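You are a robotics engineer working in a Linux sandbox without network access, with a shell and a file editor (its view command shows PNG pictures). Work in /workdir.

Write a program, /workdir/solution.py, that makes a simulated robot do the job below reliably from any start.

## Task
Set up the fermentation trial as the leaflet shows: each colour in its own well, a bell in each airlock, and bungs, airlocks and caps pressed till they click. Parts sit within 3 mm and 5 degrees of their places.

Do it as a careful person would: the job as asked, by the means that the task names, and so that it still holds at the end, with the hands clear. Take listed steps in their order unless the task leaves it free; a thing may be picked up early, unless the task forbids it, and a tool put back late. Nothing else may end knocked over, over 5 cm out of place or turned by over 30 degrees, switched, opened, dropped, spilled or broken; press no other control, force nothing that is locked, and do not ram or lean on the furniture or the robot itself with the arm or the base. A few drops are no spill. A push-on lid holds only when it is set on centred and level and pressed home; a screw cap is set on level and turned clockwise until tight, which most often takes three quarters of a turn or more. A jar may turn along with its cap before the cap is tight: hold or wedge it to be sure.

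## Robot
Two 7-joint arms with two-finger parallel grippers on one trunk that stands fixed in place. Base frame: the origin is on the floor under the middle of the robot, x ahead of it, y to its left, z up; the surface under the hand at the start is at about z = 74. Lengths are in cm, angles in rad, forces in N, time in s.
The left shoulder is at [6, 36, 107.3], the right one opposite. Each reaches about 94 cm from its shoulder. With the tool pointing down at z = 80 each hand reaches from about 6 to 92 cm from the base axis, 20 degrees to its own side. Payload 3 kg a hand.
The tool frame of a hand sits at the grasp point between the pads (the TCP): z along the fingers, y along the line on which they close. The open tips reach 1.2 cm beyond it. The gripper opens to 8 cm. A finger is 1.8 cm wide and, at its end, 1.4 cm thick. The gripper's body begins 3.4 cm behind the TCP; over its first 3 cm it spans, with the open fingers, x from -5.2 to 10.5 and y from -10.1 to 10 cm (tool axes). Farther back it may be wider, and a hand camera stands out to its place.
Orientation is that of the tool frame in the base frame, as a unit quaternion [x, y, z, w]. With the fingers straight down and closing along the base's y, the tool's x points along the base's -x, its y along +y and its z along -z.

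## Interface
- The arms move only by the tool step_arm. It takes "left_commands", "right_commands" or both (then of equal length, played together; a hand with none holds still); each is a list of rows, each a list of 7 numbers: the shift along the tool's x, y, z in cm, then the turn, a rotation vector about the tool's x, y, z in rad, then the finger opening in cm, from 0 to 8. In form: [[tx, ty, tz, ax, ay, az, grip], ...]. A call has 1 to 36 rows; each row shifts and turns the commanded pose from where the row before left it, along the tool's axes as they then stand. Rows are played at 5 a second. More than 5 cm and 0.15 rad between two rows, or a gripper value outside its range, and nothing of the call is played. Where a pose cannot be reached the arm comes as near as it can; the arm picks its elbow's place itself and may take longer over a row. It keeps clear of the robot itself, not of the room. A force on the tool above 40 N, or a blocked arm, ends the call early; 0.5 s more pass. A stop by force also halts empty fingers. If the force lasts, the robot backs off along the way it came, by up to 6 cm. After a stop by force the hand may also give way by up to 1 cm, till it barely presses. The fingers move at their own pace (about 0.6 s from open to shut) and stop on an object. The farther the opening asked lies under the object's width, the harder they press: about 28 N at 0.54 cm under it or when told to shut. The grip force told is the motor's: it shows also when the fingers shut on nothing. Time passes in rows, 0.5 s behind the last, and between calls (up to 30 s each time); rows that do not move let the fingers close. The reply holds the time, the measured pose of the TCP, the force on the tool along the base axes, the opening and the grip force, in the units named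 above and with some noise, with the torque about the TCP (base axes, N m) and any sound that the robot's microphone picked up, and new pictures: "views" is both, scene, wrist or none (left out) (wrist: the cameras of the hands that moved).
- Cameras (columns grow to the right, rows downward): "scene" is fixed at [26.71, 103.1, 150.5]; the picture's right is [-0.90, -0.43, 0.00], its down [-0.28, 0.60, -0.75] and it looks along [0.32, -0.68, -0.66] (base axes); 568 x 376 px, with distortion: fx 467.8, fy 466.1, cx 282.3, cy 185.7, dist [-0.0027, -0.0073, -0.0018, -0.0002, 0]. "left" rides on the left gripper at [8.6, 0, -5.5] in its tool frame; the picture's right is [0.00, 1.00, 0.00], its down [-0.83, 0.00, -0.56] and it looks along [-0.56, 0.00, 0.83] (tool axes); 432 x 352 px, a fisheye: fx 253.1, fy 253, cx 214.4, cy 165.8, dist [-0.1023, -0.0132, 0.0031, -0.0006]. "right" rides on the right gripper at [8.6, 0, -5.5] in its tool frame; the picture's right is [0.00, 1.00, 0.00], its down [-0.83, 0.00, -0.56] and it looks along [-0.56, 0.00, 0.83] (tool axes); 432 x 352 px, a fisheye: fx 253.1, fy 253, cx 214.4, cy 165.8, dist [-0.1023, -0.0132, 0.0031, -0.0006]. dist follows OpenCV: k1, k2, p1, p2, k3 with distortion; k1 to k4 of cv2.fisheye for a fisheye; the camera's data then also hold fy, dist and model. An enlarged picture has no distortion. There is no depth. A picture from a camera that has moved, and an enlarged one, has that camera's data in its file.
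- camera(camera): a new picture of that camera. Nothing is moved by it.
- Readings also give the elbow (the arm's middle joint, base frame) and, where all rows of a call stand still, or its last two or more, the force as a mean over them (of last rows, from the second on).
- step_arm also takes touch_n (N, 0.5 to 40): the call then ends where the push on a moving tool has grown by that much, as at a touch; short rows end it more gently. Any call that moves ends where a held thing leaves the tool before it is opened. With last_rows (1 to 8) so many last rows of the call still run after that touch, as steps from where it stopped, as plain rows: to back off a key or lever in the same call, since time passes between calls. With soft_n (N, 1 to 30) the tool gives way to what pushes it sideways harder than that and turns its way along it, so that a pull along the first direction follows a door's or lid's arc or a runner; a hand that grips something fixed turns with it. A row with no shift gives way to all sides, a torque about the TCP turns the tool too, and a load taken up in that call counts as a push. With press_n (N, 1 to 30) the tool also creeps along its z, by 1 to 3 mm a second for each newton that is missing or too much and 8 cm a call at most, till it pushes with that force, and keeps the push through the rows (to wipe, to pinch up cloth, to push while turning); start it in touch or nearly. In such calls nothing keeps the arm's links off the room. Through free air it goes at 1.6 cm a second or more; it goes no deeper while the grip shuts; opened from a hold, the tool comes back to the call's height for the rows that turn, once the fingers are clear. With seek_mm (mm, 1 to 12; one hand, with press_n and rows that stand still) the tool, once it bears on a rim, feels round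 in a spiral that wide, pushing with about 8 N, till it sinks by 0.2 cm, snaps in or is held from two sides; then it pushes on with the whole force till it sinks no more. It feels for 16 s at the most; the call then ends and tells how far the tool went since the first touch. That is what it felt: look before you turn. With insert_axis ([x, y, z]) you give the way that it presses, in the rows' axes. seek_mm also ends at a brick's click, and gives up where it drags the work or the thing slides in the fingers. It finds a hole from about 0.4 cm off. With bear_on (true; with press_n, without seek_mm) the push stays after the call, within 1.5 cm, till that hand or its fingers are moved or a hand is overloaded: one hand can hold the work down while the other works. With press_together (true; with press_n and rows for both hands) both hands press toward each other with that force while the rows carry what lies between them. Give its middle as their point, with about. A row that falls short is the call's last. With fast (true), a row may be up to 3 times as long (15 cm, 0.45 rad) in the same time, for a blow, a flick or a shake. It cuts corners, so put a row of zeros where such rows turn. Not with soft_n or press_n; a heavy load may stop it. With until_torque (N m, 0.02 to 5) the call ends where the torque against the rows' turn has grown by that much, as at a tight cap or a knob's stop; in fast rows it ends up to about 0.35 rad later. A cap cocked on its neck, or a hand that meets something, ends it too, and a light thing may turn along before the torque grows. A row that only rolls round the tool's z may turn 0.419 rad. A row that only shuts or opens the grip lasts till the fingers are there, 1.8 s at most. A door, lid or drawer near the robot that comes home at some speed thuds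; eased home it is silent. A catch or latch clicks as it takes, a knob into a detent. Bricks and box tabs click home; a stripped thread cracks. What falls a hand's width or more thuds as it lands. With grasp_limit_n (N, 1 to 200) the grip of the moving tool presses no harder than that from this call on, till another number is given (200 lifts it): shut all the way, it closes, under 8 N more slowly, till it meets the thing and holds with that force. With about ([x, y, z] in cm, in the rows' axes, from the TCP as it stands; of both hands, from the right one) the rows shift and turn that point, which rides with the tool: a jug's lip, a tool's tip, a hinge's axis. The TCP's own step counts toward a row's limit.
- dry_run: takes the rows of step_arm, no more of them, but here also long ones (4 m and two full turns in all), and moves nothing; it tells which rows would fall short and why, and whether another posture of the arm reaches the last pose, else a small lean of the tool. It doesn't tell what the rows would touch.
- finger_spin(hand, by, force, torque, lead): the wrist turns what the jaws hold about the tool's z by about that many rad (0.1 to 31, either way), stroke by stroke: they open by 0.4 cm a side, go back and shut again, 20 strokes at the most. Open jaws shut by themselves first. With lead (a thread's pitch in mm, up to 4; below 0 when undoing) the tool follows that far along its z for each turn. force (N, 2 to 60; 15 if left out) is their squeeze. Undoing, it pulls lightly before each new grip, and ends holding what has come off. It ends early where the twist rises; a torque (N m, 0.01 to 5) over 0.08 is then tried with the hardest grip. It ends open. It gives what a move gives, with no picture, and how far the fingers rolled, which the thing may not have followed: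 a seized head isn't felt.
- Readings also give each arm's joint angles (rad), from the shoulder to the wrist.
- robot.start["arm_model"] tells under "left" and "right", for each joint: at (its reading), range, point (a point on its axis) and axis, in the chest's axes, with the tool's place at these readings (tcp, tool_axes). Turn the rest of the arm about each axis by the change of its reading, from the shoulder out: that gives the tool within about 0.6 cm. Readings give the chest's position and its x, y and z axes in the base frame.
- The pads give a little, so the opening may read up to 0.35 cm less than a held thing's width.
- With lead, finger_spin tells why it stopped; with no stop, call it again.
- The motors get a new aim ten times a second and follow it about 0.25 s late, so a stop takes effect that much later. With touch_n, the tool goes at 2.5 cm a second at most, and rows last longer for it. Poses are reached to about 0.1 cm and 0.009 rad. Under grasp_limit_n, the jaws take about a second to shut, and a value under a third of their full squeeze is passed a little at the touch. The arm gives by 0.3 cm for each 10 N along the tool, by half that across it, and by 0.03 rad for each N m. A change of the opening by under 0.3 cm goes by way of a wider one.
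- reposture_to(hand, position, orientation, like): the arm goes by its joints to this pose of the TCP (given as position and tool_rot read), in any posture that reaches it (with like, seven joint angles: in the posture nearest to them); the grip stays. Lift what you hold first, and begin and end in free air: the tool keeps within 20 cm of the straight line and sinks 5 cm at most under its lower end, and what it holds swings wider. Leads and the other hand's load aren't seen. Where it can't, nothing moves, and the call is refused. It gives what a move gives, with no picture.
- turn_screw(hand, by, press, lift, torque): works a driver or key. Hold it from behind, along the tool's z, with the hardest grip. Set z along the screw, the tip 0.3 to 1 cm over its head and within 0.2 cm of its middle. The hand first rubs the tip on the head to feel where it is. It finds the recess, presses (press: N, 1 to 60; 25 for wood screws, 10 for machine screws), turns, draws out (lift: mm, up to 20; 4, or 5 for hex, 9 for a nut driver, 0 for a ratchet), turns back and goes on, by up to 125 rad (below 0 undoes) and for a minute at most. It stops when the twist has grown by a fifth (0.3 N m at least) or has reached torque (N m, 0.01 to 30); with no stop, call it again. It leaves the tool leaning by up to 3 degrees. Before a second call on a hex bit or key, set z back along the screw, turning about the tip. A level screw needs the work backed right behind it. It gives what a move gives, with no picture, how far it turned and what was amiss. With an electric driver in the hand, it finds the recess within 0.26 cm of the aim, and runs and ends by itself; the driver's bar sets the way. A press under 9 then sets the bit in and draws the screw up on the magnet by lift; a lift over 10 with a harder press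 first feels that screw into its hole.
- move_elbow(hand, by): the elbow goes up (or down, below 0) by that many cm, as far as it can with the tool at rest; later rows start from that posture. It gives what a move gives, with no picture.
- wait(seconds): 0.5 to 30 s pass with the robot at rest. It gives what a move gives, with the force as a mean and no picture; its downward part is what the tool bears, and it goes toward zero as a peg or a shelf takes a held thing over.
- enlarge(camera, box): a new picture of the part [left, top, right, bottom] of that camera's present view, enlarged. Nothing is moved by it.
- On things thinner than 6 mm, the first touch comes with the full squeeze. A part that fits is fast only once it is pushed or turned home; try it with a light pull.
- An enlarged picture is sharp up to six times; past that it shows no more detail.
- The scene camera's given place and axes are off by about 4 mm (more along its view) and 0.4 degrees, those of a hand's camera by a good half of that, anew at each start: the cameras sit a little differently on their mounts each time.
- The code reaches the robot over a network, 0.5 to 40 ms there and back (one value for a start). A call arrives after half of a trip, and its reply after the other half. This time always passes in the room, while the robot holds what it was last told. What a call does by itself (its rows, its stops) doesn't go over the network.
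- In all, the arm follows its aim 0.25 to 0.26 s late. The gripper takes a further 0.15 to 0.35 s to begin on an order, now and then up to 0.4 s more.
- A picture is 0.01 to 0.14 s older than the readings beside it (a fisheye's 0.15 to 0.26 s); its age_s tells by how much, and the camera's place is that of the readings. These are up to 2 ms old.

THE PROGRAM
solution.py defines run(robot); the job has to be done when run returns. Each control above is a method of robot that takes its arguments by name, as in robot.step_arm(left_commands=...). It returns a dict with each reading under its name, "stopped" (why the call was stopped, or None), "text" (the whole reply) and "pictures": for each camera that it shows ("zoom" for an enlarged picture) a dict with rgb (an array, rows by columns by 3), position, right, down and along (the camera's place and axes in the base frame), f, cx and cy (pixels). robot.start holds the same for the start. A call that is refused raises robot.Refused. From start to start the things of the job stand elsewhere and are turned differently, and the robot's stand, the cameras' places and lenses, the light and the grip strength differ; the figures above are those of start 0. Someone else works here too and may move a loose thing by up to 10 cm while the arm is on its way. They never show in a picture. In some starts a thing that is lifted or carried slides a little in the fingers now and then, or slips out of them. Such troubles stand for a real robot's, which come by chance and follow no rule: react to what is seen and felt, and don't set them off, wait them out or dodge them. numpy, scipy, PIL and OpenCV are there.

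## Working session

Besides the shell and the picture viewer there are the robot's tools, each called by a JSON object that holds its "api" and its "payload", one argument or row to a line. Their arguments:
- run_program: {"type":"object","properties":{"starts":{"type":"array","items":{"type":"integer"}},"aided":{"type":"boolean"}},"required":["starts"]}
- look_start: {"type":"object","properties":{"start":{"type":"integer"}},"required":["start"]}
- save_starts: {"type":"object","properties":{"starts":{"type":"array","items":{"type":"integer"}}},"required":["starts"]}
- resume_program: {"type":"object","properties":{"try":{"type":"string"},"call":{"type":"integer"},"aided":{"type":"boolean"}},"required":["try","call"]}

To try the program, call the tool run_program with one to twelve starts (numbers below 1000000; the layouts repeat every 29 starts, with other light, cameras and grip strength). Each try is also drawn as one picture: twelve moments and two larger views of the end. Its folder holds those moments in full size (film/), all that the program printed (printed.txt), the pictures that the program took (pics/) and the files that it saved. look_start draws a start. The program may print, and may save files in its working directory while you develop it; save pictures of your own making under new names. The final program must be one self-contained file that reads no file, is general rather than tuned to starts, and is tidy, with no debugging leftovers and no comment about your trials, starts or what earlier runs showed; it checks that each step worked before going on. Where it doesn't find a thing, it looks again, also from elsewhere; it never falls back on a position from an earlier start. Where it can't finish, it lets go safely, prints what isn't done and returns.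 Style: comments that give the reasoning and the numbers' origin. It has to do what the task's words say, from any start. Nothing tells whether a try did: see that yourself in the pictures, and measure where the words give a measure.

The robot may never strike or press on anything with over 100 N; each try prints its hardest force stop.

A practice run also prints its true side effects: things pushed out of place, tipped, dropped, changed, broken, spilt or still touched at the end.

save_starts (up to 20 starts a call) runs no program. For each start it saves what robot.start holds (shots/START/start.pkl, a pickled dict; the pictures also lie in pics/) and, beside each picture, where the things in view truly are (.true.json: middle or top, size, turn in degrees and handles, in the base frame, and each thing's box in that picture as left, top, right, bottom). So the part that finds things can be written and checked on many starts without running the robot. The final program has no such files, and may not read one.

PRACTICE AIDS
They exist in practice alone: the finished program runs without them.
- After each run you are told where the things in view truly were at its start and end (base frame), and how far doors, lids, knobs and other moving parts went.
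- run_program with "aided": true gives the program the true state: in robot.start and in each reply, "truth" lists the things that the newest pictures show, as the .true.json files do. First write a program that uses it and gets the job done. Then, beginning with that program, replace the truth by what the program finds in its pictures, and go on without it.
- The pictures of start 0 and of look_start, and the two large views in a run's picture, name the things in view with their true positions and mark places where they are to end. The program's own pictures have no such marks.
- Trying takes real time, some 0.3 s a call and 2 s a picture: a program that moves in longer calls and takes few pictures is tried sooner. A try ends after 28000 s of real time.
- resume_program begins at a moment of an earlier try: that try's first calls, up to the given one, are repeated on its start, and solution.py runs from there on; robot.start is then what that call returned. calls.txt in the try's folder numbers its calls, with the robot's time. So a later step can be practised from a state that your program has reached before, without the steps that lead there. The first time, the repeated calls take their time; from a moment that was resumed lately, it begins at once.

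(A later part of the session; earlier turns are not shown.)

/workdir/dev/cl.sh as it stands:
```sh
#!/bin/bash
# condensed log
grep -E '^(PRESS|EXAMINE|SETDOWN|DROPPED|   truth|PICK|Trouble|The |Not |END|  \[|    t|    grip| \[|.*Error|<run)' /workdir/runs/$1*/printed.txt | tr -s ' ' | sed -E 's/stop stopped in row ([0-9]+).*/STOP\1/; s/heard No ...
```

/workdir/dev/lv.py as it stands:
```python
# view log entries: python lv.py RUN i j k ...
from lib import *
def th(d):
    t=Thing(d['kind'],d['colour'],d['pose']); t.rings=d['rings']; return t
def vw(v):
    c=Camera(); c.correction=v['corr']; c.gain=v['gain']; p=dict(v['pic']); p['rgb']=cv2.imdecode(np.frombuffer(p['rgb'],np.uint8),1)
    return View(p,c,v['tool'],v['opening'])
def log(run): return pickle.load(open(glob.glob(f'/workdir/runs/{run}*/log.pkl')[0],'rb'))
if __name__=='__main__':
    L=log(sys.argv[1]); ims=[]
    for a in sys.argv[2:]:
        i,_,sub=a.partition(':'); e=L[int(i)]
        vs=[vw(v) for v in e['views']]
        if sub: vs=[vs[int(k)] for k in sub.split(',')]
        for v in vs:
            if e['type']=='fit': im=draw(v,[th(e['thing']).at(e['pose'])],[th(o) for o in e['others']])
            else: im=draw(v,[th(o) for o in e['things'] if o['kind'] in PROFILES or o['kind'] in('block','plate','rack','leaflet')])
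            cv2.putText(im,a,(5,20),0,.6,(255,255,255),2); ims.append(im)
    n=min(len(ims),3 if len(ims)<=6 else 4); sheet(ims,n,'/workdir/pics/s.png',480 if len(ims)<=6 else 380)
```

{"api": "run_program", "payload": {
  "starts": [30,32,33,34],
  "aided": true
}}

```text
start 30: the program ran to its end; ended at 1239 s after 631 calls; force stops 0; side effects: none; picture: runs/029_start30/film.png
truly, at the start (base frame, cm): bottle block middle [52.6, 7.2, 79.9], turned 17.0 degrees; neck plate middle [78.8, 1.9, 76.0], turned -88.0 degrees; red label bottle middle [68.1, 42.8, 79.9], turned -91.0 degrees; airlock bell middle [59.3, -30.6, 75.4], turned 42.0 degrees; green label bottle middle [55.3, 43.8, 79.9], turned -11.0 degrees; airlock bell middle [78.8, -41.4, 75.4], turned -16.0 degrees; blue label bottle middle [71.2, 31.1, 79.9], turned -139.0 degrees; airlock bell middle [88.4, -23.9, 75.4], turned -169.0 degrees; red bung middle [53.4, 27.2, 75.5], turned 115.0 degrees; red airlock middle [49.5, -30.2, 77.7], turned 63.0 degrees; red dust cap middle [67.0, -18.4, 74.7], turned -174.0 degrees; green bung middle [69.8, 52.7, 75.5], turned 19.0 degrees; green airlock middle [65.3, -34.3, 77.7], turned 156.0 degrees; green dust cap middle [50.2, -13.7, 74.7], turned 64.0 degrees; blue bung middle [72.2, 21.1, 75.5], turned 86.0 degrees; blue airlock middle [59.5, -10.3, 77.7], turned -179.0 degrees
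truly, at the end (base frame, cm): bottle block middle [52.6, 7.2, 79.9], turned 17.0 degrees; neck plate middle [52.6, 7.2, 84.2], turned 17.0 degrees; red label bottle middle [44.4, 4.7, 80.7], turned -65.0 degrees; airlock bell middle [60.8, 10.0, 91.0], turned 161.0 degrees; green label bottle middle [52.5, 7.2, 80.7], turned -47.0 degrees; airlock bell middle [52.5, 7.1, 91.0], turned 38.0 degrees; blue label bottle middle [60.7, 9.8, 80.7], turned -165.0 degrees; airlock bell middle [44.5, 4.7, 91.0], turned -164.0 degrees; red bung middle [44.4, 4.7, 86.6], turned 71.0 degrees; red airlock middle [44.4, 4.7, 89.6], turned 86.0 degrees; red dust cap middle [44.4, 4.7, 93.2], turned -151.0 degrees; green bung middle [52.5, 7.2, 86.6], turned 119.0 degrees; green airlock middle [52.5, 7.2, 89.6], turned -162.0 degrees; green dust cap middle [52.5, 7.2, 93.2], turned 86.0 degrees; blue bung middle [60.7, 9.8, 86.6], turned 72.0 degrees; blue airlock middle [60.7, 9.8, 89.6], turned -168.0 degrees
 F [-0.2, -0.2, 0.3] open 5.77 heard None stop None
    grip 3.99
  [126] t1221 measure_held blue cap sup 1.00/41 d [-0.02  0.    0.02] r [ 0.    -0.005  0.   ] at [63.33 10.8  97.95]
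  [127] t1221 measure_held blue cap sup 1.00/41 d [-0.02  0.    0.02] r [ 0.    -0.006  0.   ] at [63.33 10.8  97.95]
  [128] t1221 seat blue airlock sup 0.91/153 d [ 0.2   0.17 -0.01] r [ 0.    -0.002  0.   ] at [60.69  9.82 89.51]
    t1225 right {'touch_n': 6} left [-0.06  0.01 -1.03] F [0.2, -0.2, 1.4] open 3.99 heard None stop stopped in row 10 (right hand): the force on the tool changed by as much as was asked; the commanded pose now 
    t1228 right {'touch_n': 11} left [ 0.01 -0.04 -2.2 ] F [0.1, -0.4, -0.6] open 3.99 heard snap stop stopped in row 9 (right hand): the force on the tool changed by as much as was asked; the commanded pose now l
  [129] t1232 inspect blue cap sup 1.00/63 d [0.05 0.08 0.05] r [ 0.     0.005 -0.   ] at [60.74  9.89 93.18]
The trial is set up.



                                                                                                                                                                                                                                                                                                                                                                                                                                                                                                                                                                                                                                                                                                                                                                                                                                                                                                                                                                                                                                                                                                                                                                                                                                                                                                                                                                                                                                                                                                                                                            
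END seated 16 cpu 164

start 32: the program ran to its end; ended at 1109 s after 601 calls; force stops 0; side effects: none; picture: runs/029_start32/film.png
truly, at the start (base frame, cm): bottle block middle [48.9, 12.5, 79.9], turned 180.0 degrees; neck plate middle [74.2, 8.4, 76.0], turned -87.0 degrees; red label bottle middle [77.8, 48.2, 79.9], turned 118.0 degrees; airlock bell middle [82.1, -9.3, 75.4], turned 174.0 degrees; green label bottle middle [63.3, 55.7, 79.9], turned -146.0 degrees; airlock bell middle [55.6, -8.8, 75.4], turned 104.0 degrees; blue label bottle middle [77.2, 31.6, 79.9], turned -140.0 degrees; airlock bell middle [63.3, -15.3, 75.4], turned 130.0 degrees; red bung middle [58.2, 29.9, 75.5], turned -110.0 degrees; red airlock middle [63.7, -27.1, 77.7], turned -90.0 degrees; red dust cap middle [46.5, -2.0, 74.7], turned -173.0 degrees; green bung middle [67.9, 33.7, 75.5], turned -30.0 degrees; green airlock middle [83.7, -27.3, 77.7], turned 72.0 degrees; green dust cap middle [53.1, 2.1, 74.7], turned 112.0 degrees; blue bung middle [56.8, 36.2, 75.5], turned 148.0 degrees; blue airlock middle [63.7, -8.0, 77.7], turned -10.0 degrees
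truly, at the end (base frame, cm): bottle block middle [48.9, 12.5, 79.9], turned 180.0 degrees; neck plate middle [48.9, 12.5, 84.2], turned 0.0 degrees; red label bottle middle [57.4, 12.5, 80.7], turned 82.0 degrees; airlock bell middle [57.4, 12.6, 91.0], turned -161.0 degrees; green label bottle middle [48.9, 12.5, 80.7], turned 159.0 degrees; blue label bottle middle [40.4, 12.6, 80.7], turned -133.0 degrees; airlock bell middle [48.9, 12.6, 91.0], turned 154.0 degrees; red bung middle [57.4, 12.5, 86.6], turned 171.0 degrees; red airlock middle [57.4, 12.5, 89.6], turned -55.0 degrees; red dust cap middle [57.4, 12.5, 93.2], turned -143.0 degrees; green bung middle [48.9, 12.5, 86.6], turned -55.0 degrees; green airlock middle [48.9, 12.5, 89.6], turned 114.0 degrees; green dust cap middle [48.9, 12.5, 93.2], turned 160.0 degrees; blue bung middle [40.4, 12.6, 86.6], turned -151.0 degrees; blue airlock middle [40.4, 12.6, 89.6], turned 20.0 degrees
.02] F [-0.3, 0.2, 0.5] open 5.79 heard None stop None
    grip 3.92
  [133] t1092 measure_held red cap sup 1.00/41 d [-0.13  0.05  0.01] r [-0.002 -0.004 -0.   ] at [57.34 12.4  97.89]
  [134] t1092 measure_held red cap sup 1.00/41 d [-0.13  0.05  0.01] r [-0.002 -0.005 -0.   ] at [57.34 12.4  97.89]
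  [135] t1092 seat red airlock sup 0.87/155 d [-0.07  0.03 -0.01] r [-0.     0.001  0.   ] at [57.32 12.44 89.49]
    t1096 right {'touch_n': 6} left [-0.08 -0.07 -1.1 ] F [-0.4, -0.3, 0.9] open 3.92 heard None stop stopped in row 10 (right hand): the force on the tool changed by as much as was asked; the commanded pose now 
    t1098 right {'touch_n': 11} left [ 0.01  0.01 -2.17] F [-1.1, -0.3, 1.4] open 3.92 heard snap stop stopped in row 9 (right hand): the force on the tool changed by as much as was asked; the commanded pose now l
  [136] t1103 inspect red cap sup 1.00/63 d [0.08 0.02 0.06] r [ 0.    -0.005  0.   ] at [57.4  12.46 93.17]
The trial is set up.



                                                                                                                                                                                                                                                                                                                                                                                                                                                                                                                                                                                                                                                                                                                                                                                                                                                                                                                                                                                                                                                                                                                                                                                                                                                                                                                                                                                                                                                                                                                                                            
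END seated 16 cpu 181

start 33: the program ran to its end; ended at 1155 s after 589 calls; force stops 0; side effects: none; picture: runs/029_start33/film.png
truly, at the start (base frame, cm): bottle block middle [53.1, -4.3, 79.9], turned -7.0 degrees; neck plate middle [77.8, -1.2, 76.0], turned -86.0 degrees; red label bottle middle [61.7, 6.9, 79.9], turned 174.0 degrees; airlock bell middle [67.8, 10.4, 75.4], turned 132.0 degrees; green label bottle middle [78.4, 19.7, 79.9], turned 97.0 degrees; airlock bell middle [54.6, -21.7, 75.4], turned 104.0 degrees; blue label bottle middle [63.5, 30.8, 79.9], turned 24.0 degrees; airlock bell middle [70.2, -16.9, 75.4], turned 25.0 degrees; red bung middle [41.9, 30.2, 75.5], turned -155.0 degrees; red airlock middle [47.1, -21.9, 77.7], turned -117.0 degrees; red dust cap middle [54.1, -29.2, 74.7], turned -5.0 degrees; green bung middle [49.1, 6.7, 75.5], turned -4.0 degrees; green airlock middle [90.8, -25.4, 77.7], turned -68.0 degrees; green dust cap middle [51.3, -46.5, 74.7], turned -85.0 degrees; blue bung middle [71.0, 23.4, 75.5], turned 175.0 degrees; blue airlock middle [84.8, -32.2, 77.7], turned -90.0 degrees
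truly, at the end (base frame, cm): bottle block middle [53.1, -4.3, 79.9], turned -7.0 degrees; neck plate middle [53.2, -4.4, 84.2], turned 173.0 degrees; red label bottle middle [44.7, -3.3, 80.7], turned 147.0 degrees; airlock bell middle [61.7, -5.3, 91.0], turned 119.0 degrees; green label bottle middle [53.2, -4.4, 80.7], turned 74.0 degrees; airlock bell middle [53.1, -4.5, 91.0], turned 121.0 degrees; blue label bottle middle [61.6, -5.3, 80.7], turned 24.0 degrees; airlock bell middle [44.8, -3.1, 91.0], turned 40.0 degrees; red bung middle [44.7, -3.3, 86.6], turned 154.0 degrees; red airlock middle [44.7, -3.3, 89.6], turned 91.0 degrees; red dust cap middle [44.7, -3.3, 93.2], turned 28.0 degrees; green bung middle [53.2, -4.4, 86.6], turned 1.0 degrees; green airlock middle [53.2, -4.4, 89.6], turned -104.0 degrees; green dust cap middle [53.2, -4.4, 93.2], turned -130.0 degrees; blue bung middle [61.6, -5.3, 86.6], turned 167.0 degrees; blue airlock middle [61.6, -5.3, 89.6], turned -66.0 degrees
[-0.     0.001  0.01 ] at [37.27 14.16 75.97]
    t1128 right {'touch_n': 4.5} left [ 0.03 -0.01 -0.03] F [1.1, 0.3, 0.4] open 5.77 heard None stop None
    t1130 right {'touch_n': 3} left [-0.16 -0.04 -0.04] F [0.2, 0.9, 1.0] open 5.77 heard None stop None
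    grip 3.96
  [141] t1143 measure_held green cap sup 0.98/58 d [-0.1   0.1   0.34] r [-0.002 -0.022  0.002] at [53.03 -3.96 97.86]
  [142] t1143 measure_held green cap sup 0.98/58 d [-0.12  0.1   0.34] r [-0.002 -0.021  0.002] at [53.03 -3.95 97.86]
  [143] t1143 seat green airlock sup 0.80/155 d [-0.25 -0.02 -0.05] r [ 0.002 -0.001  0.   ] at [52.98 -4.36 89.51]
    t1146 right {'touch_n': 6} left [-0.08  0.07 -0.98] F [0.7, -0.1, -1.6] open 3.96 heard snap stop stopped in row 10 (right hand): the force on the tool changed by as much as was asked; the commanded pose now 
  [144] t1150 inspect green cap sup 1.00/62 d [ 0.11 -0.05  0.06] r [ 0.    -0.002  0.   ] at [53.09 -4.41 93.19]
The trial is set up.



                                                                                                                                                                                                                                                                                                                                                                                                                                                                                                                                                                                                                                                                                                                                                                                                                                                                                                                                                                                                                                                                                                                                                                                                                                                                                                                                                                                                                                                                                                                                                            
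END seated 16 cpu 209

start 34: the program ran to its end; ended at 1331 s after 726 calls; force stops 0; side effects: none; picture: runs/029_start34/film.png
truly, at the start (base frame, cm): bottle block middle [67.8, 21.2, 79.9], turned -93.0 degrees; neck plate middle [78.2, 19.2, 76.0], turned -87.0 degrees; red label bottle middle [64.1, 64.2, 79.9], turned 96.0 degrees; airlock bell middle [86.0, -6.8, 75.4], turned -148.0 degrees; green label bottle middle [76.9, 60.2, 79.9], turned -18.0 degrees; airlock bell middle [64.0, -18.3, 75.4], turned 172.0 degrees; blue label bottle middle [60.4, 48.5, 79.9], turned 73.0 degrees; airlock bell middle [80.5, -29.4, 75.4], turned -178.0 degrees; red bung middle [64.4, 56.6, 75.5], turned 14.0 degrees; red airlock middle [61.7, -10.2, 77.7], turned 148.0 degrees; red dust cap middle [55.1, -16.4, 74.7], turned -100.0 degrees; green bung middle [70.0, 47.2, 75.5], turned 1.0 degrees; green airlock middle [45.7, -20.9, 77.7], turned 129.0 degrees; green dust cap middle [58.8, -3.3, 74.7], turned 7.0 degrees; blue bung middle [50.1, 28.3, 75.5], turned 34.0 degrees; blue airlock middle [60.9, -28.4, 77.7], turned 152.0 degrees
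truly, at the end (base frame, cm): bottle block middle [67.8, 21.2, 79.9], turned -93.0 degrees; neck plate middle [67.9, 21.2, 84.2], turned -93.0 degrees; red label bottle middle [68.3, 29.7, 80.7], turned 58.0 degrees; airlock bell middle [67.5, 12.6, 91.0], turned -133.0 degrees; green label bottle middle [67.9, 21.2, 80.7], turned -57.0 degrees; airlock bell middle [68.5, 29.6, 91.0], turned 146.0 degrees; blue label bottle middle [67.5, 12.7, 80.7], turned 101.0 degrees; airlock bell middle [68.0, 21.2, 91.0], turned -62.0 degrees; red bung middle [68.3, 29.7, 86.6], turned -2.0 degrees; red airlock middle [68.3, 29.7, 89.6], turned 151.0 degrees; red dust cap middle [68.3, 29.7, 93.2], turned -55.0 degrees; green bung middle [67.9, 21.2, 86.6], turned -19.0 degrees; green airlock middle [67.9, 21.2, 89.6], turned 174.0 degrees; green dust cap middle [67.9, 21.2, 93.2], turned 34.0 degrees; blue bung middle [67.5, 12.7, 86.6], turned 32.0 degrees; blue airlock middle [67.5, 12.7, 89.6], turned -25.0 degrees
8] F [-0.1, -0.7, -0.2] open 5.76 heard None stop None
    grip 3.97
  [138] t1315 measure_held red cap sup 0.96/50 d [ 0.06 -0.19 -0.  ] r [ 0.002  0.002 -0.   ] at [68.32 29.59 97.68]
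  [139] t1315 measure_held red cap sup 0.98/50 d [ 0.06 -0.19 -0.  ] r [ 0.002  0.002 -0.   ] at [68.32 29.59 97.69]
  [140] t1315 seat red airlock sup 0.87/145 d [ 0.2  -0.04 -0.02] r [ 0.001 -0.001 -0.   ] at [68.48 29.68 89.51]
    t1319 left {'touch_n': 6} left [-0.08 -0.03 -1.08] F [-1.1, -0.3, 1.1] open 3.97 heard None stop stopped in row 10 (left hand): the force on the tool changed by as much as was asked; the commanded pose now l
    t1321 left {'touch_n': 11} left [ 0.05  0.05 -2.2 ] F [-0.9, 0.2, 1.0] open 3.97 heard snap stop stopped in row 9 (left hand): the force on the tool changed by as much as was asked; the commanded pose now li
  [141] t1326 inspect red cap sup 1.00/63 d [-0.02 -0.05  0.07] r [-0.006  0.    -0.   ] at [68.47 29.64 93.21]
The trial is set up.



                                                                                                                                                                                                                                                                                                                                                                                                                                                                                                                                                                                                                                                                                                                                                                                                                                                                                                                                                                                                                                                                                                                                                                                                                                                                                                                                                                                                                                                                                                                                                            
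END seated 16 cpu 190
```

```bash
cd /workdir/dev; for s in 30 32 33 34; do echo == $s; ./cl.sh 029_start$s 260 | grep -E 'Trouble|PRESS|EXAMINE|truth|SETDOWN|DROPPED|press_n|pop|thud|SHORT|END|Not |final False'; grep -E 'NO DROP|MESS|drop trouble' ../runs/029_start$s/printed.txt; done
```

```text
== 30
DROPPED yellow bell 75 [ 38. -20. 81.]
DROPPED red bung 80 [42. 32. 82.]
PICK t256 plate at [78.8 1.8 76. ] left cost 2.0 tilt -5 off [-4.25 -0.04] final False roll 0.5
DROPPED plate 0 [76.62174199 48.56358663 77.5 ]
EXAMINE t394 [25] red bung [41.4 30.3 75.6] [ 0.24 -0.97 0. ] score 0.76 -> [41.52 30.44 75.55] [ 0.22 -0.91 0.36]
 truth [('red bung', [41.6, 30.5, 75.5], 69)]
EXAMINE t438 [26] yellow bell [ 34.2 -13.1 75.1] [-0.44 0.9 0. ] score 0.73 -> [ 34.4 -13.02 75.02] [ 0.51 -0.86 -0.03]
 truth [('airlock bell', [34.4, -13.1, 75.1], 89)]
 t545 left {'press_n': 8, 'seek_mm': 4} left [ 0.07 -0.14 2.01] F [-0.3, -1.5, 6.6] open 3.11  
Trouble t699 Changed the bung of the green well is not seen in its seat
EXAMINE t802 [68] green bung [71.8 52.8 75.6] [ 0.99 -0.14 0. ] score 0.73 -> [71.99 52.68 75.47] [ 0.93 -0.14 0.34]
 truth [('green bung', [72.1, 52.7, 75.5], 70)]
EXAMINE t847 [69] yellow bell [ 34.4 -13.2 75.1] [ 0.5 -0.87 0. ] score 0.71 -> [ 34.43 -13.07 75.06] [ 0.51 -0.86 0.01]
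 truth [('airlock bell', [34.4, -13.1, 75.1], 89)]
END seated 16 cpu 164
NO DROP green cap
MESS DONE 1 285.7
== 32
Trouble t205 Changed the fingers shut to 0.01 cm on the yellow bell
DROPPED blue bung 80 [ 46. -20. 82.]
DROPPED plate 0 [50.12093808 30.00803114 77.5 ]
EXAMINE t374 [24] blue bung [ 46.8 -19. 75.6] [0.5 0.87 0. ] score 0.69 -> [ 46.78 -19.06 75.4 ] [0.47 0.81 0.34]
 truth [('blue bung', [46.8, -19.0, 75.5], 70)]
Trouble t600 Changed the bung of the red well is not seen in its seat
EXAMINE t705 [75] red bung [56.2 30.2 75.6] [-1. 0. 0.] score 0.75 -> [56.24 30.18 75.48] [-0.94 0.02 0.34]
 truth [('red bung', [56.3, 30.0, 75.5], 70)]
 t857 right {'touch_n': 9} left [ 0.01 -0.03 -0.23] F [0.5, -1.2, 2.8] open 3.17 heard snap, pop 
PRESS t861 press_from_beside ('bung', 2) {'snap': 6, 'pop': 1}
END seated 16 cpu 181
NO DROP red cap
MESS DONE 1 274.6
== 33
EXAMINE t186 [11] yellow bell [67.7 10.2 75.4] [0. 0. 1.] score 0.58 -> [67.93 10.4 75.45] [-0.01 0. 1. ]
 truth [('airlock bell', [67.8, 10.4, 75.4], 0)]
DROPPED green cap 88 [38. 16. 79.]
 t268 left {} left [-0.01 0. 0. ] F [0.2, -0.3, -1.0] open 4.98 heard thud 
DROPPED red airlock 60 [ 38. -24. 83.]
EXAMINE t372 [31] red airlock [ 46.3 -26.6 75.7] [ 0.93 -0.37 0. ] score 0.68 -> [ 46.35 -26.61 75.6 ] [ 0.93 -0.37 -0.01]
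 truth [('red airlock', [46.4, -26.6, 75.7], 90)]
EXAMINE t401 [40] green cap [37.4 14.1 76.1] [ 0.99 -0.14 0. ] score 0.62 -> [37.48 14.22 75.98] [-1. 0. -0.08]
 truth [('green dust cap', [37.3, 14.2, 76.0], 94)]
EXAMINE t425 [41] yellow bell [67.8 10.2 75.4] [0. 0. 1.] score 0.59 -> [67.94 10.4 75.43] [-0. 0.01 1. ]
 truth [('airlock bell', [67.8, 10.4, 75.4], 0)]
SETDOWN t500 blue airlock [54. 20. 77.7] [0. 0. 1.]
PRESS t667 press_from_above ('plate', 1) {'thud': 1}
 t850 right {'touch_n': 4} left [-0.07 0.05 -0.72] F [-0.5, -0.1, 0.2] open 3.18 heard snap, pop STOP16
PRESS t854 press_from_beside ('bung', 1) {'thud': 1, 'snap': 5, 'pop': 1}
END seated 16 cpu 209
NO DROP yellow bell
drop trouble the left arm stopped short
NO DROP red cap
MESS DONE 0 269.5
== 34
DROPPED yellow bell 75 [42. 4. 81.]
Trouble t223 Changed something unknown lies near [35. 12.]
PICK t224 plate at [78.4 19.2 76. ] left cost 1.7 tilt -0 off [-4.25 0. ] final False roll 0.2
DROPPED plate 0 [56.49849387 56.53931167 77.5 ]
EXAMINE t352 [23] yellow bell [35. 13.2 75.1] [-0.69 0.72 0. ] score 0.72 -> [35.01 13.36 75.06] [-0.74 0.68 0.02]
 truth [('airlock bell', [34.9, 13.4, 75.1], 89)]
Trouble t417 Changed something unknown lies near [76. 61.]
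EXAMINE t519 [36] yellow bell [35.1 13.2 75.1] [-0.79 0.62 0. ] score 0.70 -> [35.01 13.36 75.04] [-0.74 0.67 -0. ]
 truth [('airlock bell', [34.9, 13.4, 75.1], 89)]
EXAMINE t617 [51] plate [56.6 56.3 76. ] [-0. -0. 1.] score 0.76 -> [56.64 56.36 76.6 ] [-0.14 0.01 0.99]
 truth [('neck plate', [56.5, 56.4, 76.6], 8)]
PRESS t686 press_from_above ('bung', 1) {}
Trouble t732 Changed the bung of the red well is not seen in its seat
EXAMINE t824 [75] yellow bell [35. 13.2 75.1] [ 0.69 -0.72 0. ] score 0.73 -> [35.05 13.31 75.02] [-0.74 0.68 0.03]
 truth [('airlock bell', [34.9, 13.4, 75.1], 89)]
PRESS t858 press_from_above ('bung', 2) {'snap': 2}
 t986 left {'press_n': 8, 'seek_mm': 4} left [-0.01 -0.04 2.02] F [-0.5, -1.6, 2.0] open 3.22 heard snap, pop STOP3
PRESS t991 press_from_beside ('bung', 2) {'snap': 6, 'pop': 1}
Trouble t1131 Changed the bell of the red well is not seen in its seat
 t1255 left {'press_n': 8, 'seek_mm': 4} left [-0.14 0. 0.74] F [-1.0, -0.4, -1.4] open 3.94 heard snap STOP3
 t1288 left {'press_n': 8, 'seek_mm': 4} left [-0.08 0.04 0.65] F [-0.9, 0.8, 0.4] open 3.95 heard snap STOP3
END seated 16 cpu 190
NO DROP blue cap
MESS DONE 1 252.8
```

```bash
cd /workdir/dev; ./cl.sh 029_start32 200 | grep -B8 -A2 'Trouble t205'; echo; ./cl.sh 029_start34 220 | awk '/PICK t6[3-9]/{p=1} /PICK t88/{p=0} p' | cut -c1-420; echo; ./cl.sh 029_start34 420 | grep -B12 -A10 'Trouble t1131'
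```

```text
 [4] t103 calibrate block sup 1.00/1474 d [-0.04 -0.02 -0.04] r [0.001 0.001 0. ] at [48.85 12.44 79.86] cam [-0.122 -0.138 -0.036 -0. -0.002 0.002]
 [5] t154 calibrate block sup 1.00/1473 d [-0.05 0.19 0.05] r [-0. -0.001 -0.001] at [48.8 12.63 79.91] cam [ 0.177 -0.041 -0.119 0.002 0. 0.003]
 [10] LOCATE 16 plate [74.2 8.4] 1.00 | red cap [46.4 -2.1] 0.90 | red bung [58.1 30. ] 0.89 | green cap [53. 2.] 0.85 | green bung [67.7 33.8] 0.83 | blue cap [61.6 1.9] 0.78 | blue bung [56.7 36.3] 
PICK t154 yellow bell at [55.5 -8.9 75.4] right cost 0.9 tilt 10 off [0. 0.] final True roll -1.5
 [12] t197 pick yellow bell sup 1.00/51 d [ 0.1 0.08 -0.02] r [0.001 0.001 0. ] at [55.57 -8.86 75.43]
 t201 right {'touch_n': 4.5} left [-0.03 0.06 -0.01] F [-0.1, 1.2, 0.0] open 3.98  
 t202 right {'touch_n': 3} left [-0.13 0.03 -0.06] F [0.1, 0.2, 0.0] open 3.98  
Trouble t205 Changed the fingers shut to 0.01 cm on the yellow bell
PICK t206 blue bung at [56.7 36.3 75.6] left cost 0.9 tilt -0 off [0. 0.] final True roll -1.1
 [14] t223 pick blue bung sup 1.00/60 d [ 0.1 0.07 -0.01] r [0.001 0. 0. ] at [56.79 36.37 75.54]

PICK t651 green bung at [70.1 47.2 75.6] left cost 0.4 tilt -0 off [0. 0.] final True roll -1.3
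 [59] t660 pick green bung sup 0.92/63 d [-0.01 -0.17 0.01] r [ 0. -0. -0.] at [70.07 47.05 75.56]
 t664 left {'touch_n': 4.5} left [-0.2 0.07 0.18] F [0.1, 0.5, -0.3] open 4.95  
 t665 left {'touch_n': 3} left [-0.01 0.04 0.12] F [0.0, 0.3, 0.5] open 4.95  
 grip 3.12
 [60] t673 measure_held green bung sup 0.82/50 d [ 0.08 0.06 -0.01] r [-0.002 -0.001 -0. ] at [68.06 21.14 92.12]
 [61] t673 measure_held green bung sup 0.82/49 d [ 0.09 0.06 -0.01] r [-0.002 -0.004 -0. ] at [68.06 21.14 92.12]
 [62] t673 seat green bottle sup 0.71/38 d [-0.12 -0.11 0.01] r [ 0. -0. -0.] at [67.94 21.09 80.7 ]
 t678 left {'touch_n': 5} left [-0.04 -0.09 -0.99] F [0.3, -0.4, 1.1] open 3.12  STOP15
 t679 left {'touch_n': 7} left [ 0.04 -0.03 -1.9 ] F [-0.3, -0.5, 1.3] open 3.12  STOP6
 t682 left {'touch_n': 11} left [ 0.09 0. -2.27] F [-2.2, -1.5, 2.0] open 3.13  STOP9
 [63] t686 inspect green bung sup 1.00/54 d [-0.08 0.1 0.15] r [ 0. -0.003 -0. ] at [67.86 21.2 86.68]
PRESS t686 press_from_above ('bung', 1) {}
 t695 left {'touch_n': 2} left [-0.05 0.03 -0.76] F [0.3, 0.9, -0.6] open 1.2 heard snap STOP18
PICK t698 blue bung at [50.2 28.3 75.6] left cost 0.6 tilt 5 off [0. 0.] final True roll -0.9
 [65] t705 pick blue bung sup 0.95/62 d [-0.05 -0.06 0. ] r [ 0. -0. -0.] at [50.14 28.19 75.55]
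 t708 left {'touch_n': 4.5} left [-0.02 0.03 -0.08] F [0.0, -0.1, 0.4] open 4.99  
 t710 left {'touch_n': 3} left [-0.04 0.04 -0.01] F [-0.2, -0.4, 0.0] open 4.99  
 grip 3.21
 [66] t718 measure_held blue bung sup 0.80/55 d [0.03 0.06 0.01] r [-0. -0.004 -0. ] at [67.72 12.56 92.09]
 [67] t718 measure_held blue bung sup 0.80/55 d [0.03 0.06 0.01] r [-0. -0.005 -0. ] at [67.72 12.56 92.09]
 [68] t718 seat blue bottle sup 0.74/39 d [-0.07 0.14 0.01] r [-0. -0. -0.] at [67.53 12.79 80.68]
 t722 left {'touch_n': 5} left [ 0.01 0.02 -0.86] F [-0.4, -1.3, -0.8] open 3.21 heard snap STOP14
 [69] t727 inspect blue bung sup 1.00/54 d [ 0.02 -0.07 0.05] r [-0. -0.001 0. ] at [67.55 12.72 86.55]
 [70] t732 inspect red bung sup 0.15/47 d [ 0. -0.02 -0.15] r [-0. 0.006 0. ] at [68.43 29.62 86.35]
Trouble t732 Changed the bung of the red well is not seen in its seat
 [74] LOCATE 10 red cap [ 54.9 -16.4] 0.88 | red bung [64.5 56.5] 0.84 | green cap [58.7 -3.4] 0.83 | blue cap [52.4 -6.5] 0.78 | blue airlock [ 60.6 -28.3] 0.76 | green airlock [ 45.7 -21. ] 0.76 | yellow bell [86.1 -6.
 [75] t824 fit_fallen yellow bell sup 0.97/150 d [ 0.1 0.04 -0.05] r [-0.059 0.03 0. ] at [35.05 13.31 75.02]
EXAMINE t824 [75] yellow bell [35. 13.2 75.1] [ 0.69 -0.72 0. ] score 0.73 -> [35.05 13.31 75.02] [-0.74 0.68 0.03]
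 truth [('airlock bell', [34.9, 13.4, 75.1], 89)]
PICK t824 red bung at [64.5 56.5 75.6] left cost 0.4 tilt -0 off [0. 0.] final True roll 0.5
 [77] t833 pick red bung sup 0.94/63 d [ 0.14 0.05 -0. ] r [0.001 0. 0. ] at [64.63 56.56 75.55]
 t837 left {'touch_n': 4.5} left [-0.04 0.05 0.05] F [-0.4, -0.3, 0.4] open 5.0  
 t838 left {'touch_n': 3} left [-0.08 0. 0.1 ] F [-0.4, 0.1, 0.9] open 5.0  
 grip 3.09
 [78] t846 measure_held red bung sup 0.88/57 d [-0.05 -0.14 -0.01] r [ 0.001 -0.016 -0. ] at [68.33 29.37 92.01]
 [79] t846 measure_held red bung sup 0.89/57 d [-0.05 -0.14 -0.01] r [ 0.002 -0.019 0. ] at [68.33 29.37 92. ]
 [80] t846 seat red bottle sup 0.71/38 d [-0.08 0.09 0. ] r [ 0. 0. -0.] at [68.37 29.65 80.68]
 t851 left {'touch_n': 5} left [-0.14 -0.04 -0.97] F [-0.4, 0.0, 1.0] open 3.09  STOP14
 t852 left {'touch_n': 7} left [ 0.07 0.05 -1.89] F [-0.9, -0.2, 1.8] open 3.09  STOP6
 t854 left {'touch_n': 11} left [-0.07 0. -2.28] F [-0.3, -0.6, 2.7] open 3.09  STOP7
 [81] t858 inspect red bung sup 1.00/54 d [ 0.1 -0.01 0.16] r [ 0. -0. 0.] at [68.47 29.64 86.66]
PRESS t858 press_from_above ('bung', 2) {'snap': 2}
 t867 left {'touch_n': 2} left [ 0.03 -0.05 -0.79] F [0.2, -0.1, 1.3] open 1.18  STOP18
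 t869 left {'touch_n': 7} left [ 0.01 0.06 -1.8 ] F [0.2, -0.4, 0.7] open 1.18 heard snap STOP4
PICK t872 green airlock at [ 45.7 -21. 77.7] left cost 0.7 tilt -0 off [0. 0.] final True roll 0.7
 [83] t883 pick green airlock sup 0.98/155 d [ 0.14 -0.01 -0.07] r [ 0. -0.004 0. ] at [ 45.85 -21.01 77.6 ]
 t887 left {'touch_n': 4.5} left [-0.02 -0.09 -0.03] F [-0.6, 0.1, -0.2] open 4.96  
 t888 left {'touch_n': 3} left [ 0.09 -0.04 -0. ] F [0.0, -0.4, 0.3] open 4.96  
 grip 3.26
 [84] t897 measure_held green airlock sup 0.92/141 d [-0.04 -0.15 -0. ] r [-0.003 0.001 0. ] at [67.96 21.02 95.81]
 [85] t897 measure_held green airlock sup 0.90/140 d [-0.12 -0.14 -0. ] r [0.001 0.033 0. ] at [67.95 21.03 95.82]
 [86] t897 seat green bung sup 1.00/54 d [0.08 0.15 0.02] r [ 0. -0. -0.] at [68.02 21.17 86.54]
 t903 left {'touch_n': 4} left [-0.05 0.01 -0.62] F [-0.1, 0.2, 0.2] open 3.26 heard snap STOP17
 [87] t907 inspect green airlock sup 0.90/155 d [-0.02 0.02 -0.09] r [ 0.003 -0.008 0. ] at [68. 21.19 89.51]
PICK t907 blue airlock at [ 60.6 -28.3 77.7] right cost 1.2 tilt 10 off [0. 0.] final True roll -0.4
 [89] t921 pick blue airlock sup 0.97/153 d [ 0.23 -0.03 -0.1 ] r [ 0.004 -0.004 0. ] at [ 60.85 -28.36 77.57]
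 t924 right {'touch_n': 4.5} left [ 0.06 0.08 -0.13] F [0.3, -0.1, 0.3] open 4.97  
 t926 right {'touch_n': 3} left [-0.07 -0.04 -0.08] F [-0.6, 0.4, -0.3] open 4.97  
 grip 3.25
 [90] t938 measure_held blue airlock sup 0.88/138 d [-0.06 -0.1 -0.04] r [ 0.004 -0.005 0.001] at [67.34 12.82 95.69]
 [91] t938 measure_held blue airlock sup 0.88/138 d [-0.06 -0.1 -0.04] r [ 0.004 -0.006 0.001] at [67.33 12.82 95.69]
 [92] t938 seat blue bung sup 1.00/52 d [-0.14 0.11 0. ] r [-0. -0. -0.] at [67.38 12.83 86.51]
 t943 right {'touch_n': 4} left [-0.01 -0.05 -0.64] F [-0.9, -1.0, -1.3] open 3.25 heard snap STOP17
 [93] t948 inspect blue airlock sup 0.89/155 d [ 0.01 0. -0.05] r [-0.01 0.005 -0. ] at [67.39 12.83 89.51]
PICK t948 red airlock at [ 61.9 -10.3 77.7] left cost 0.8 tilt -0 off [0. 0.] final True roll -0.3
 [95] t965 pick red airlock sup 0.97/155 d [-0.03 -0.08 -0.08] r [-0.003 -0.002 0. ] at [ 61.82 -10.35 77.59]
 t969 left {'touch_n': 4.5} left [-0. -0.15 0.13] F [-0.2, 0.6, 0.2] open 4.94  
 t970 left {'touch_n': 3} left [-0.03 -0.04 0.02] F [-0.4, -0.3, 0.3] open 4.94  
 grip 3.22
 [96] t980 measure_held red airlock sup 0.88/125 d [-0. 0.01 -0.05] r [ 0.012 -0.001 0. ] at [68.32 29.44 95.79]
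 [97] t980 measure_held red airlock sup 0.89/123 d [-0.01 0.01 -0.05] r [ 0.011 -0. -0. ] at [68.32 29.44 95.79]
 [98] t980 seat red bung sup 1.00/54 d [ 0.05 -0.07 0.03] r [ 0. -0. -0.] at [68.43 29.58 86.54]
 t983 left {'touch_n': 4} left [ 0.06 -0.16 -2.67] F [0.3, -0.8, 0.9] open 3.22  STOP7
 t986 left {'press_n': 8, 'seek_mm': 4} left [-0.01 -0.04 2.02] F [-0.5, -1.6, 2.0] open 3.22 heard snap, pop STOP3
 [99] t991 inspect red airlock sup 0.88/155 d [-0.02 0.1 -0.12] r [-0.006 -0.006 -0. ] at [68.41 29.68 89.47]
PRESS t991 press_from_beside ('bung', 2) {'snap': 6, 'pop': 1}
 t1011 right {'touch_n': 4.5} left [ 0.04 -0.04 0.02] F [0.6, 0.4, 0.1] open 5.83  
 t1012 right {'touch_n': 3} left [-0. -0.08 -0.02] F [-0.9, 0.6, -0.5] open 5.83  
 t1013 right {} left [-0.01 -0.05 -0.02] F [1.0, -0.8, -0.2] open 3.16 heard snap 
 t1015 right {'touch_n': 7} left [-0.09 0. -1.89] F [0.3, 1.1, 1.1] open 3.16  STOP6
 t1018 right {'touch_n': 11} left [ 0.05 0.02 -2.29] F [0.2, 0.2, 0.8] open 3.16  STOP10
PICK t1020 yellow bell at [ 80.4 -29.6 75.4] right cost 1.4 tilt 25 off [0. 0.] final True roll -1.2
 [102] t1040 pick yellow bell sup 0.92/51 d [ 0.07 0.16 -0. ] r [ 0.001 -0.001 0. ] at [ 80.47 -29.4 75.45]
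 t1044 right {'touch_n': 4.5} left [-0.08 0.04 -0.1 ] F [0.8, -0.1, 0.1] open 3.94  
 t1045 right {'touch_n': 3} left [-0.19 -0.08 0. ] F [-1.2, -0.2, -0.7] open 3.94  
 grip 2.12
 [103] t1056 measure_held yellow bell sup 0.97/36 d [ 0.04 -0.09 0. ] r [-0.001 -0.012 -0.001] at [65.65 19.53 98.67]
 [104] t1056 measure_held yellow bell sup 0.97/36 d [ 0.08 -0.09 -0.02] r [-0.002 -0.02 -0.001] at [65.67 19.55 98.71]
 [105] t1056 seat green airlock sup 0.85/143 d [-0.32 0.1 -0.01] r [-0.003 0.001 -0. ] at [67.7 21.27 89.59]
 t1061 right {'touch_n': 2.5} left [-0.11 -0.02 0.07] F [0.1, 0.1, 0.1] open 2.12  
 [106] t1065 inspect yellow bell sup 0.67/51 d [ 0.06 -0.05 -0.12] r [ 0.001 -0.001 -0. ] at [67.76 21.2 90.79]
PICK t1065 yellow bell at [86.1 -6.8 75.4] right cost 2.3 tilt 25 off [0. 0.] final True roll -3.1
 [108] t1077 pick yellow bell sup 1.00/51 d [-0.16 0.1 -0.02] r [-0.002 0.001 0. ] at [85.96 -6.74 75.43]
 t1080 right {'touch_n': 4.5} left [-0.16 0.14 -0.12] F [0.2, 0.9, -0.4] open 3.89  
 t1082 right {'touch_n': 3} left [ 0.02 0.12 -0.1 ] F [-0.6, -0.9, 0.2] open 3.89  
 grip 2.17
 [109] t1090 measure_held yellow bell sup 1.00/38 d [-0.01 -0.12 0.08] r [0.001 0.005 0. ] at [64.71 11.3 98.46]
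 [110] t1090 measure_held yellow bell sup 1.00/38 d [-0.03 -0.12 0.08] r [0.001 0.008 0. ] at [64.7 11.29 98.45]
 [111] t1090 seat blue airlock sup 0.89/139 d [0.03 0.01 0. ] r [-0.002 0.002 -0. ] at [67.41 12.84 89.57]
 t1095 right {'touch_n': 2.5} left [-0.02 0.03 0.06] F [0.9, 0.4, 1.2] open 2.17  
 [112] t1099 inspect yellow bell sup 0.67/51 d [ 0.04 -0.11 -0.09] r [ 0.001 -0. -0. ] at [67.45 12.72 90.8 ]
PICK t1099 yellow bell at [35. 13.3 75. ] right cost 7.7 tilt -50 off [-0.85 0. ] final True roll -0.6
 [114] t1107 pick yellow bell sup 1.00/49 d [-0.19 0.15 0.05] r [ 0. 0. -0.008] at [34.85 13.46 75.06]
 t1110 right {'touch_n': 4.5} left [ 0.17 -0.12 0.29] F [-0.1, -0.3, -1.9] open 3.93  
 t1112 right {'touch_n': 3} left [ 0.02 0.01 -0.04] F [0.2, 0.3, 0.5] open 3.93  
 grip 2.09
 [115] t1123 measure_held yellow bell sup 1.00/38 d [ 0.1 0. -0.01] r [ 0.002 -0.003 -0.002] at [68.47 29.62 98.68]
 [116] t1123 measure_held yellow bell sup 1.00/38 d [ 0.1 0. -0.01] r [ 0.002 -0.004 -0.002] at [68.47 29.62 98.68]
 [117] t1123 seat red airlock sup 0.83/146 d [-0.19 0.08 -0.06] r [0.002 0.001 0. ] at [68.24 29.66 89.53]
 t1127 right {'touch_n': 2.5} left [0.1 0. 0.03] F [0.7, -0.5, 1.4] open 2.09  
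 [118] t1131 inspect yellow bell sup 0.22/50 d [ 0.19 -0.06 0.07] r [0.003 0.002 0. ] at [68.43 29.61 90.93]
Trouble t1131 Changed the bell of the red well is not seen in its seat
 [122] LOCATE 3 red cap [ 55.1 -16.3] 0.87 | green cap [58.9 -3.2] 0.82 | blue cap [52.4 -6.4] 0.76
 [123] t1225 inspect yellow bell sup 0.47/51 d [ 0.3 -0.21 0.15] r [ 0.002 -0.001 0. ] at [68.58 29.51 91. ]
PICK t1225 green cap at [58.9 -3.2 74.7] left cost 0.3 tilt -0 off [0. 0.] final True roll 1.0
 [125] t1236 pick green cap sup 1.00/63 d [ 0.14 -0.13 -0.03] r [-0.001 0.001 0. ] at [59. -3.37 74.67]
 t1240 left {'touch_n': 4.5} left [0.12 0.13 0.07] F [-0.4, -0.1, -0.9] open 5.81  
 t1242 left {'touch_n': 3} left [-0.01 -0.01 -0.02] F [-0.3, 0.4, 0.5] open 5.81  
 grip 3.94
 [126] t1250 measure_held green cap sup 1.00/50 d [ 0.02 -0.16 -0.01] r [ 0.001 0.001 -0. ] at [67.68 21.35 98.17]
 [127] t1250 measure_held green cap sup 1.00/50 d [ 0.02 -0.16 -0.01] r [ 0.002 0.002 -0. ] at [67.68 21.35 98.17]
 [128] t1250 seat green airlock sup 0.90/155 d [ 0.16 -0.15 -0.04] r [ 0.001 0. -0. ] at [67.91 21.17 89.55]
 t1253 left {'touch_n': 6} left [-0.11 0.08 -1.7 ] F [0.7, -0.7, -0.1] open 3.94  STOP6
 t1255 left {'press_n': 8, 'seek_mm': 4} left [-0.14 0. 0.74] F [-1.0, -0.4, -1.4] open 3.94 heard snap STOP3
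 [129] t1260 inspect green cap sup 1.00/63 d [ 0.18 -0.02 0.04] r [-0.003 0.004 0. ] at [68.09 21.14 93.22]
PICK t1260 blue cap at [52.4 -6.4 74.7] left cost 0.2 tilt 5 off [0. 0.] final True roll 1.4
 [131] t1269 pick blue cap sup 1.00/63 d [ 0.14 -0.13 -0.01] r [-0.001 0.001 0. ] at [52.57 -6.5 74.69]
 t1273 left {'touch_n': 4.5} left [0.04 0.03 0.06] F [-0.2, 0.0, 0.2] open 5.75  
 t1274 left {'touch_n': 3} left [ 0.08 -0.12 0.16] F [-0.5, -0.5, 0.8] open 5.75  
 grip 3.95
 [132] t1282 measure_held blue cap sup 0.96/48 d [ 0.04 -0.18 -0.03] r [0.002 0.002 0. ] at [68.65 15.7 97.82]
 [133] t1282 measure_held blue cap sup 0.98/48 d [ 0.04 -0.18 -0.03] r [0.002 0.003 0. ] at [68.65 15.7 97.82]
 [134] t1282 seat blue airlock sup 0.90/153 d [ 0.17 -0.13 -0.01] r [ 0.001 -0.001 -0. ] at [67.64 12.76 89.55]
 t1286 left {'touch_n': 6} left [-0.14 0.02 -1.63] F [-0.4, 0.4, 0.0] open 3.95  STOP6
 t1288 left {'press_n': 8, 'seek_mm': 4} left [-0.08 0.04 0.65] F [-0.9, 0.8, 0.4] open 3.95 heard snap STOP3
 [135] t1292 inspect blue cap sup 1.00/63 d [ 0.02 -0.03 0.03] r [-0.005 0.003 0. ] at [67.66 12.72 93.21]
PICK t1292 red cap at [ 55.1 -16.3 74.7] left cost 0.1 tilt -0 off [0. 0.] final True roll 1.4
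 [137] t1300 pick red cap sup 1.00/63 d [ 0.18 -0.08 -0.03] r [-0.001 0.001 0. ] at [ 55.25 -16.41 74.67]
 t1304 left {'touch_n': 4.5} left [ 0.11 0.06 -0.04] F [0.6, -0.2, 0.7] open 5.76  
 t1305 left {'touch_n': 3} left [-0.04 -0.03 0.08] F [-0.1, -0.7, -0.2] open 5.76  
 grip 3.97
 [138] t1315 measure_held red cap sup 0.96/50 d [ 0.06 -0.19 -0. ] r [ 0.002 0.002 -0. ] at [68.32 29.59 97.68]
 [139] t1315 measure_held red cap sup 0.98/50 d [ 0.06 -0.19 -0. ] r [ 0.002 0.002 -0. ] at [68.32 29.59 97.69]
 [140] t1315 seat red airlock sup 0.87/145 d [ 0.2 -0.04 -0.02] r [ 0.001 -0.001 -0. ] at [68.48 29.68 89.51]
 t1319 left {'touch_n': 6} left [-0.08 -0.03 -1.08] F [-1.1, -0.3, 1.1] open 3.97  STOP10
 t1321 left {'touch_n': 11} left [ 0.05 0.05 -2.2 ] F [-0.9, 0.2, 1.0] open 3.97 heard snap STOP9
 [141] t1326 inspect red cap sup 1.00/63 d [-0.02 -0.05 0.07] r [-0.006 0. -0. ] at [68.47 29.64 93.21]
The trial is set up.
END seated 16 cpu 190

 t1095 right {'touch_n': 2.5} left [-0.02 0.03 0.06] F [0.9, 0.4, 1.2] open 2.17  
 [112] t1099 inspect yellow bell sup 0.67/51 d [ 0.04 -0.11 -0.09] r [ 0.001 -0. -0. ] at [67.45 12.72 90.8 ]
PICK t1099 yellow bell at [35. 13.3 75. ] right cost 7.7 tilt -50 off [-0.85 0. ] final True roll -0.6
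 [114] t1107 pick yellow bell sup 1.00/49 d [-0.19 0.15 0.05] r [ 0. 0. -0.008] at [34.85 13.46 75.06]
 t1110 right {'touch_n': 4.5} left [ 0.17 -0.12 0.29] F [-0.1, -0.3, -1.9] open 3.93  
 t1112 right {'touch_n': 3} left [ 0.02 0.01 -0.04] F [0.2, 0.3, 0.5] open 3.93  
 grip 2.09
 [115] t1123 measure_held yellow bell sup 1.00/38 d [ 0.1 0. -0.01] r [ 0.002 -0.003 -0.002] at [68.47 29.62 98.68]
 [116] t1123 measure_held yellow bell sup 1.00/38 d [ 0.1 0. -0.01] r [ 0.002 -0.004 -0.002] at [68.47 29.62 98.68]
 [117] t1123 seat red airlock sup 0.83/146 d [-0.19 0.08 -0.06] r [0.002 0.001 0. ] at [68.24 29.66 89.53]
 t1127 right {'touch_n': 2.5} left [0.1 0. 0.03] F [0.7, -0.5, 1.4] open 2.09  
 [118] t1131 inspect yellow bell sup 0.22/50 d [ 0.19 -0.06 0.07] r [0.003 0.002 0. ] at [68.43 29.61 90.93]
Trouble t1131 Changed the bell of the red well is not seen in its seat
 [122] LOCATE 3 red cap [ 55.1 -16.3] 0.87 | green cap [58.9 -3.2] 0.82 | blue cap [52.4 -6.4] 0.76
 [123] t1225 inspect yellow bell sup 0.47/51 d [ 0.3 -0.21 0.15] r [ 0.002 -0.001 0. ] at [68.58 29.51 91. ]
PICK t1225 green cap at [58.9 -3.2 74.7] left cost 0.3 tilt -0 off [0. 0.] final True roll 1.0
 [125] t1236 pick green cap sup 1.00/63 d [ 0.14 -0.13 -0.03] r [-0.001 0.001 0. ] at [59. -3.37 74.67]
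 t1240 left {'touch_n': 4.5} left [0.12 0.13 0.07] F [-0.4, -0.1, -0.9] open 5.81  
 t1242 left {'touch_n': 3} left [-0.01 -0.01 -0.02] F [-0.3, 0.4, 0.5] open 5.81  
 grip 3.94
 [126] t1250 measure_held green cap sup 1.00/50 d [ 0.02 -0.16 -0.01] r [ 0.001 0.001 -0. ] at [67.68 21.35 98.17]
 [127] t1250 measure_held green cap sup 1.00/50 d [ 0.02 -0.16 -0.01] r [ 0.002 0.002 -0. ] at [67.68 21.35 98.17]
 [128] t1250 seat green airlock sup 0.90/155 d [ 0.16 -0.15 -0.04] r [ 0.001 0. -0. ] at [67.91 21.17 89.55]
```

```bash
cd /workdir/dev; grep LOCATE ../runs/029_start32/printed.txt | sed 's/|/\n/g' | grep -E 'LOCATE|bell'; grep -E 'PICK.*bell' ../runs/029_start32/printed.txt; cat t14.py; cat x_drop.py
```

```text
 [10] LOCATE 16 plate [74.2  8.4] 1.00 
 yellow bell [82.  -9.5] 0.76 
 yellow bell [ 63.2 -15.4] 0.75 
 yellow bell [55.5 -8.9] 0.75 
 [23] LOCATE 15 plate [47.4 30.2] 0.95 
 yellow bell [82.1 -9.4] 0.79 
 yellow bell [ 59.6 -15.2] 0.74 
 yellow bell [ 63.3 -15.4] 0.70 
 [65] LOCATE 10 red cap [46.4 -2. ] 0.86 
 yellow bell [82.3 -9.4] 0.76 
 yellow bell [ 63.4 -15.3] 0.72 
 yellow bell [ 59.7 -15.2] 0.71 
PICK t154 yellow bell at [55.5 -8.9 75.4] right cost 0.9 tilt 10 off [0. 0.] final True roll -1.5
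PICK t886 yellow bell at [ 63.4 -15.3  75.4] right cost 0.4 tilt -0 off [0. 0.] final True roll 0.4
PICK t931 yellow bell at [ 59.7 -15.2  75.4] right cost 0.2 tilt -0 off [0. 0.] final True roll 0.5
PICK t964 yellow bell at [82.3 -9.4 75.5] right cost 1.4 tilt -15 off [0. 0.] final True roll 0.3
from lv import *
# brightness step at the mouth for all logged pick views of caps and bells
import collections
def step(part,view):
    angle=facing(part,view.eye)
    rings = np.array([(MOUTHS[part.kind] + out) * circle(48) for out in (-0.15, 0.12)]) + (angle > 0) * part.height() * UP
    i,o = np.log(view.colours(view.project(carry(part.pose, rings))).sum(-1) + 10)
    return round(float(angle),2),np.percentile(np.abs(o-i),[40,60,80]).round(3)
R=collections.defaultdict(list)
for run in sys.argv[1:]:
  for f in sorted(glob.glob(f'/workdir/runs/{run}*/log.pkl')):
    for i,e in enumerate(pickle.load(open(f,'rb'))):
        if e['type']=='fit' and e['who'] in('pick','_work','fit_fallen') and e['thing']['kind'] in MOUTHS and e['support']>.7:
            p=th(e['thing']).at(e['pose'])
            for v in e['views']: R[p.kind].append((*step(p,vw(v)),f.split('/')[-2],i))
for k,r in R.items():
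    r.sort(key=lambda x:-x[1][1]); print(k,len(r),'median',np.median([x[1][1] for x in r]))
    for x in r[:12]: print('  ',x)
# experiment: drop caps, bells and a bung from odd angles, then photograph them
def _work(s):
    s.survey(); sc=s.scene; rng=np.random.default_rng(int(abs(s.arms[0].tool[0,3])*1000))
    arm=s.arms[0]; robot=arm.robot
    todo=[p for p in sc.loose if p.kind in('cap','bell')]
    spots=[(42,y) for y in (-40,-24,-8,8,24,40)]
    for n,part in enumerate(todo):
        try:
            picks=possible_picks(s.arms,part,sc.things(part),True)
            if not picks: continue
            m=picks[0]; s.pick(part,m); a=m.arm
            rest=free_places(part,sc.things(),sc.table)[0]
            ang=(95,105,85)[n%3] if part.kind=='cap' else (60,105,100)[n%3]
            g=Grasp(leaning(0,0),0,0,0,True)
            tools=np.array([shift(*rest.pose[:2,3],TABLE_Z+(17,20,23)[n%3])@turn('z',h)@leaning(0,sg*ang) for h in range(0,360,15) for sg in(1,-1)])
            P=postures(a.side,tools); ok=np.isfinite(P.strain)&(arm_clearance(tools,P,sc.obstacles())>2)
            done=False
            for i in np.argsort(P.strain):
                if ok[i] and a.route(tools[i],sc.obstacles()): a.travel(tools[i],sc.obstacles()); done=True; break
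            if not done: a.travel(shift(*rest.pose[:2,3],TABLE_Z+20)@FINGERS_DOWN,sc.obstacles())
            a.set_grip(8); a.held=None; sc.loose.append(rest); a.rise(8); print('DROPPED',part,done,ang)
        except Trouble as t: s.recover(t)
    sc.loose=[]; s.survey()
    T=[]
    for a in s.arms: s.park(a)
    for part in [p for p in sc.loose if p.kind in('cap','bell')]:
        lying=abs(part.pose[2,2])<.5
        for tilt in ((90,-90) if lying else (0,)):
            try:
                g=Grasp(leaning(part.height()/2,abs(tilt),0.6*lying) if lying else leaning(1.6,0),4,6,0,True)
                if tilt<0: g=g._replace(pose=leaning(part.height()/2,-90,.6))
                ms=[best_move(a,part,g,[]) for a in s.arms]; m=min(filter(None,ms),key=lambda m:m.cost)
                s.engage(m.arm); m.arm.travel(shift(z=max(HOVER,sc.ceiling()+2.2-m.tool[2,3]))@m.tool,sc.obstacles(),6.0); m.arm.settle()
                tr=[t for t in robot.camera(camera=m.arm.name)['truth'] if norm(np.array(t['centre'])-part.middle())<2]
                print('TRUTH',len(_LOG),part,part.pose[:3,2].round(1),[{k:v for k,v in t.items() if k not in('box','size')} for t in tr])
                s.measure(m.arm,part,[.5,.5,.03,.003,.003,.15*lying],sc.things(part))
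            except Exception as t: print('skip',part,repr(t))
Job.work=_work
Job.finish=lambda s:None
```

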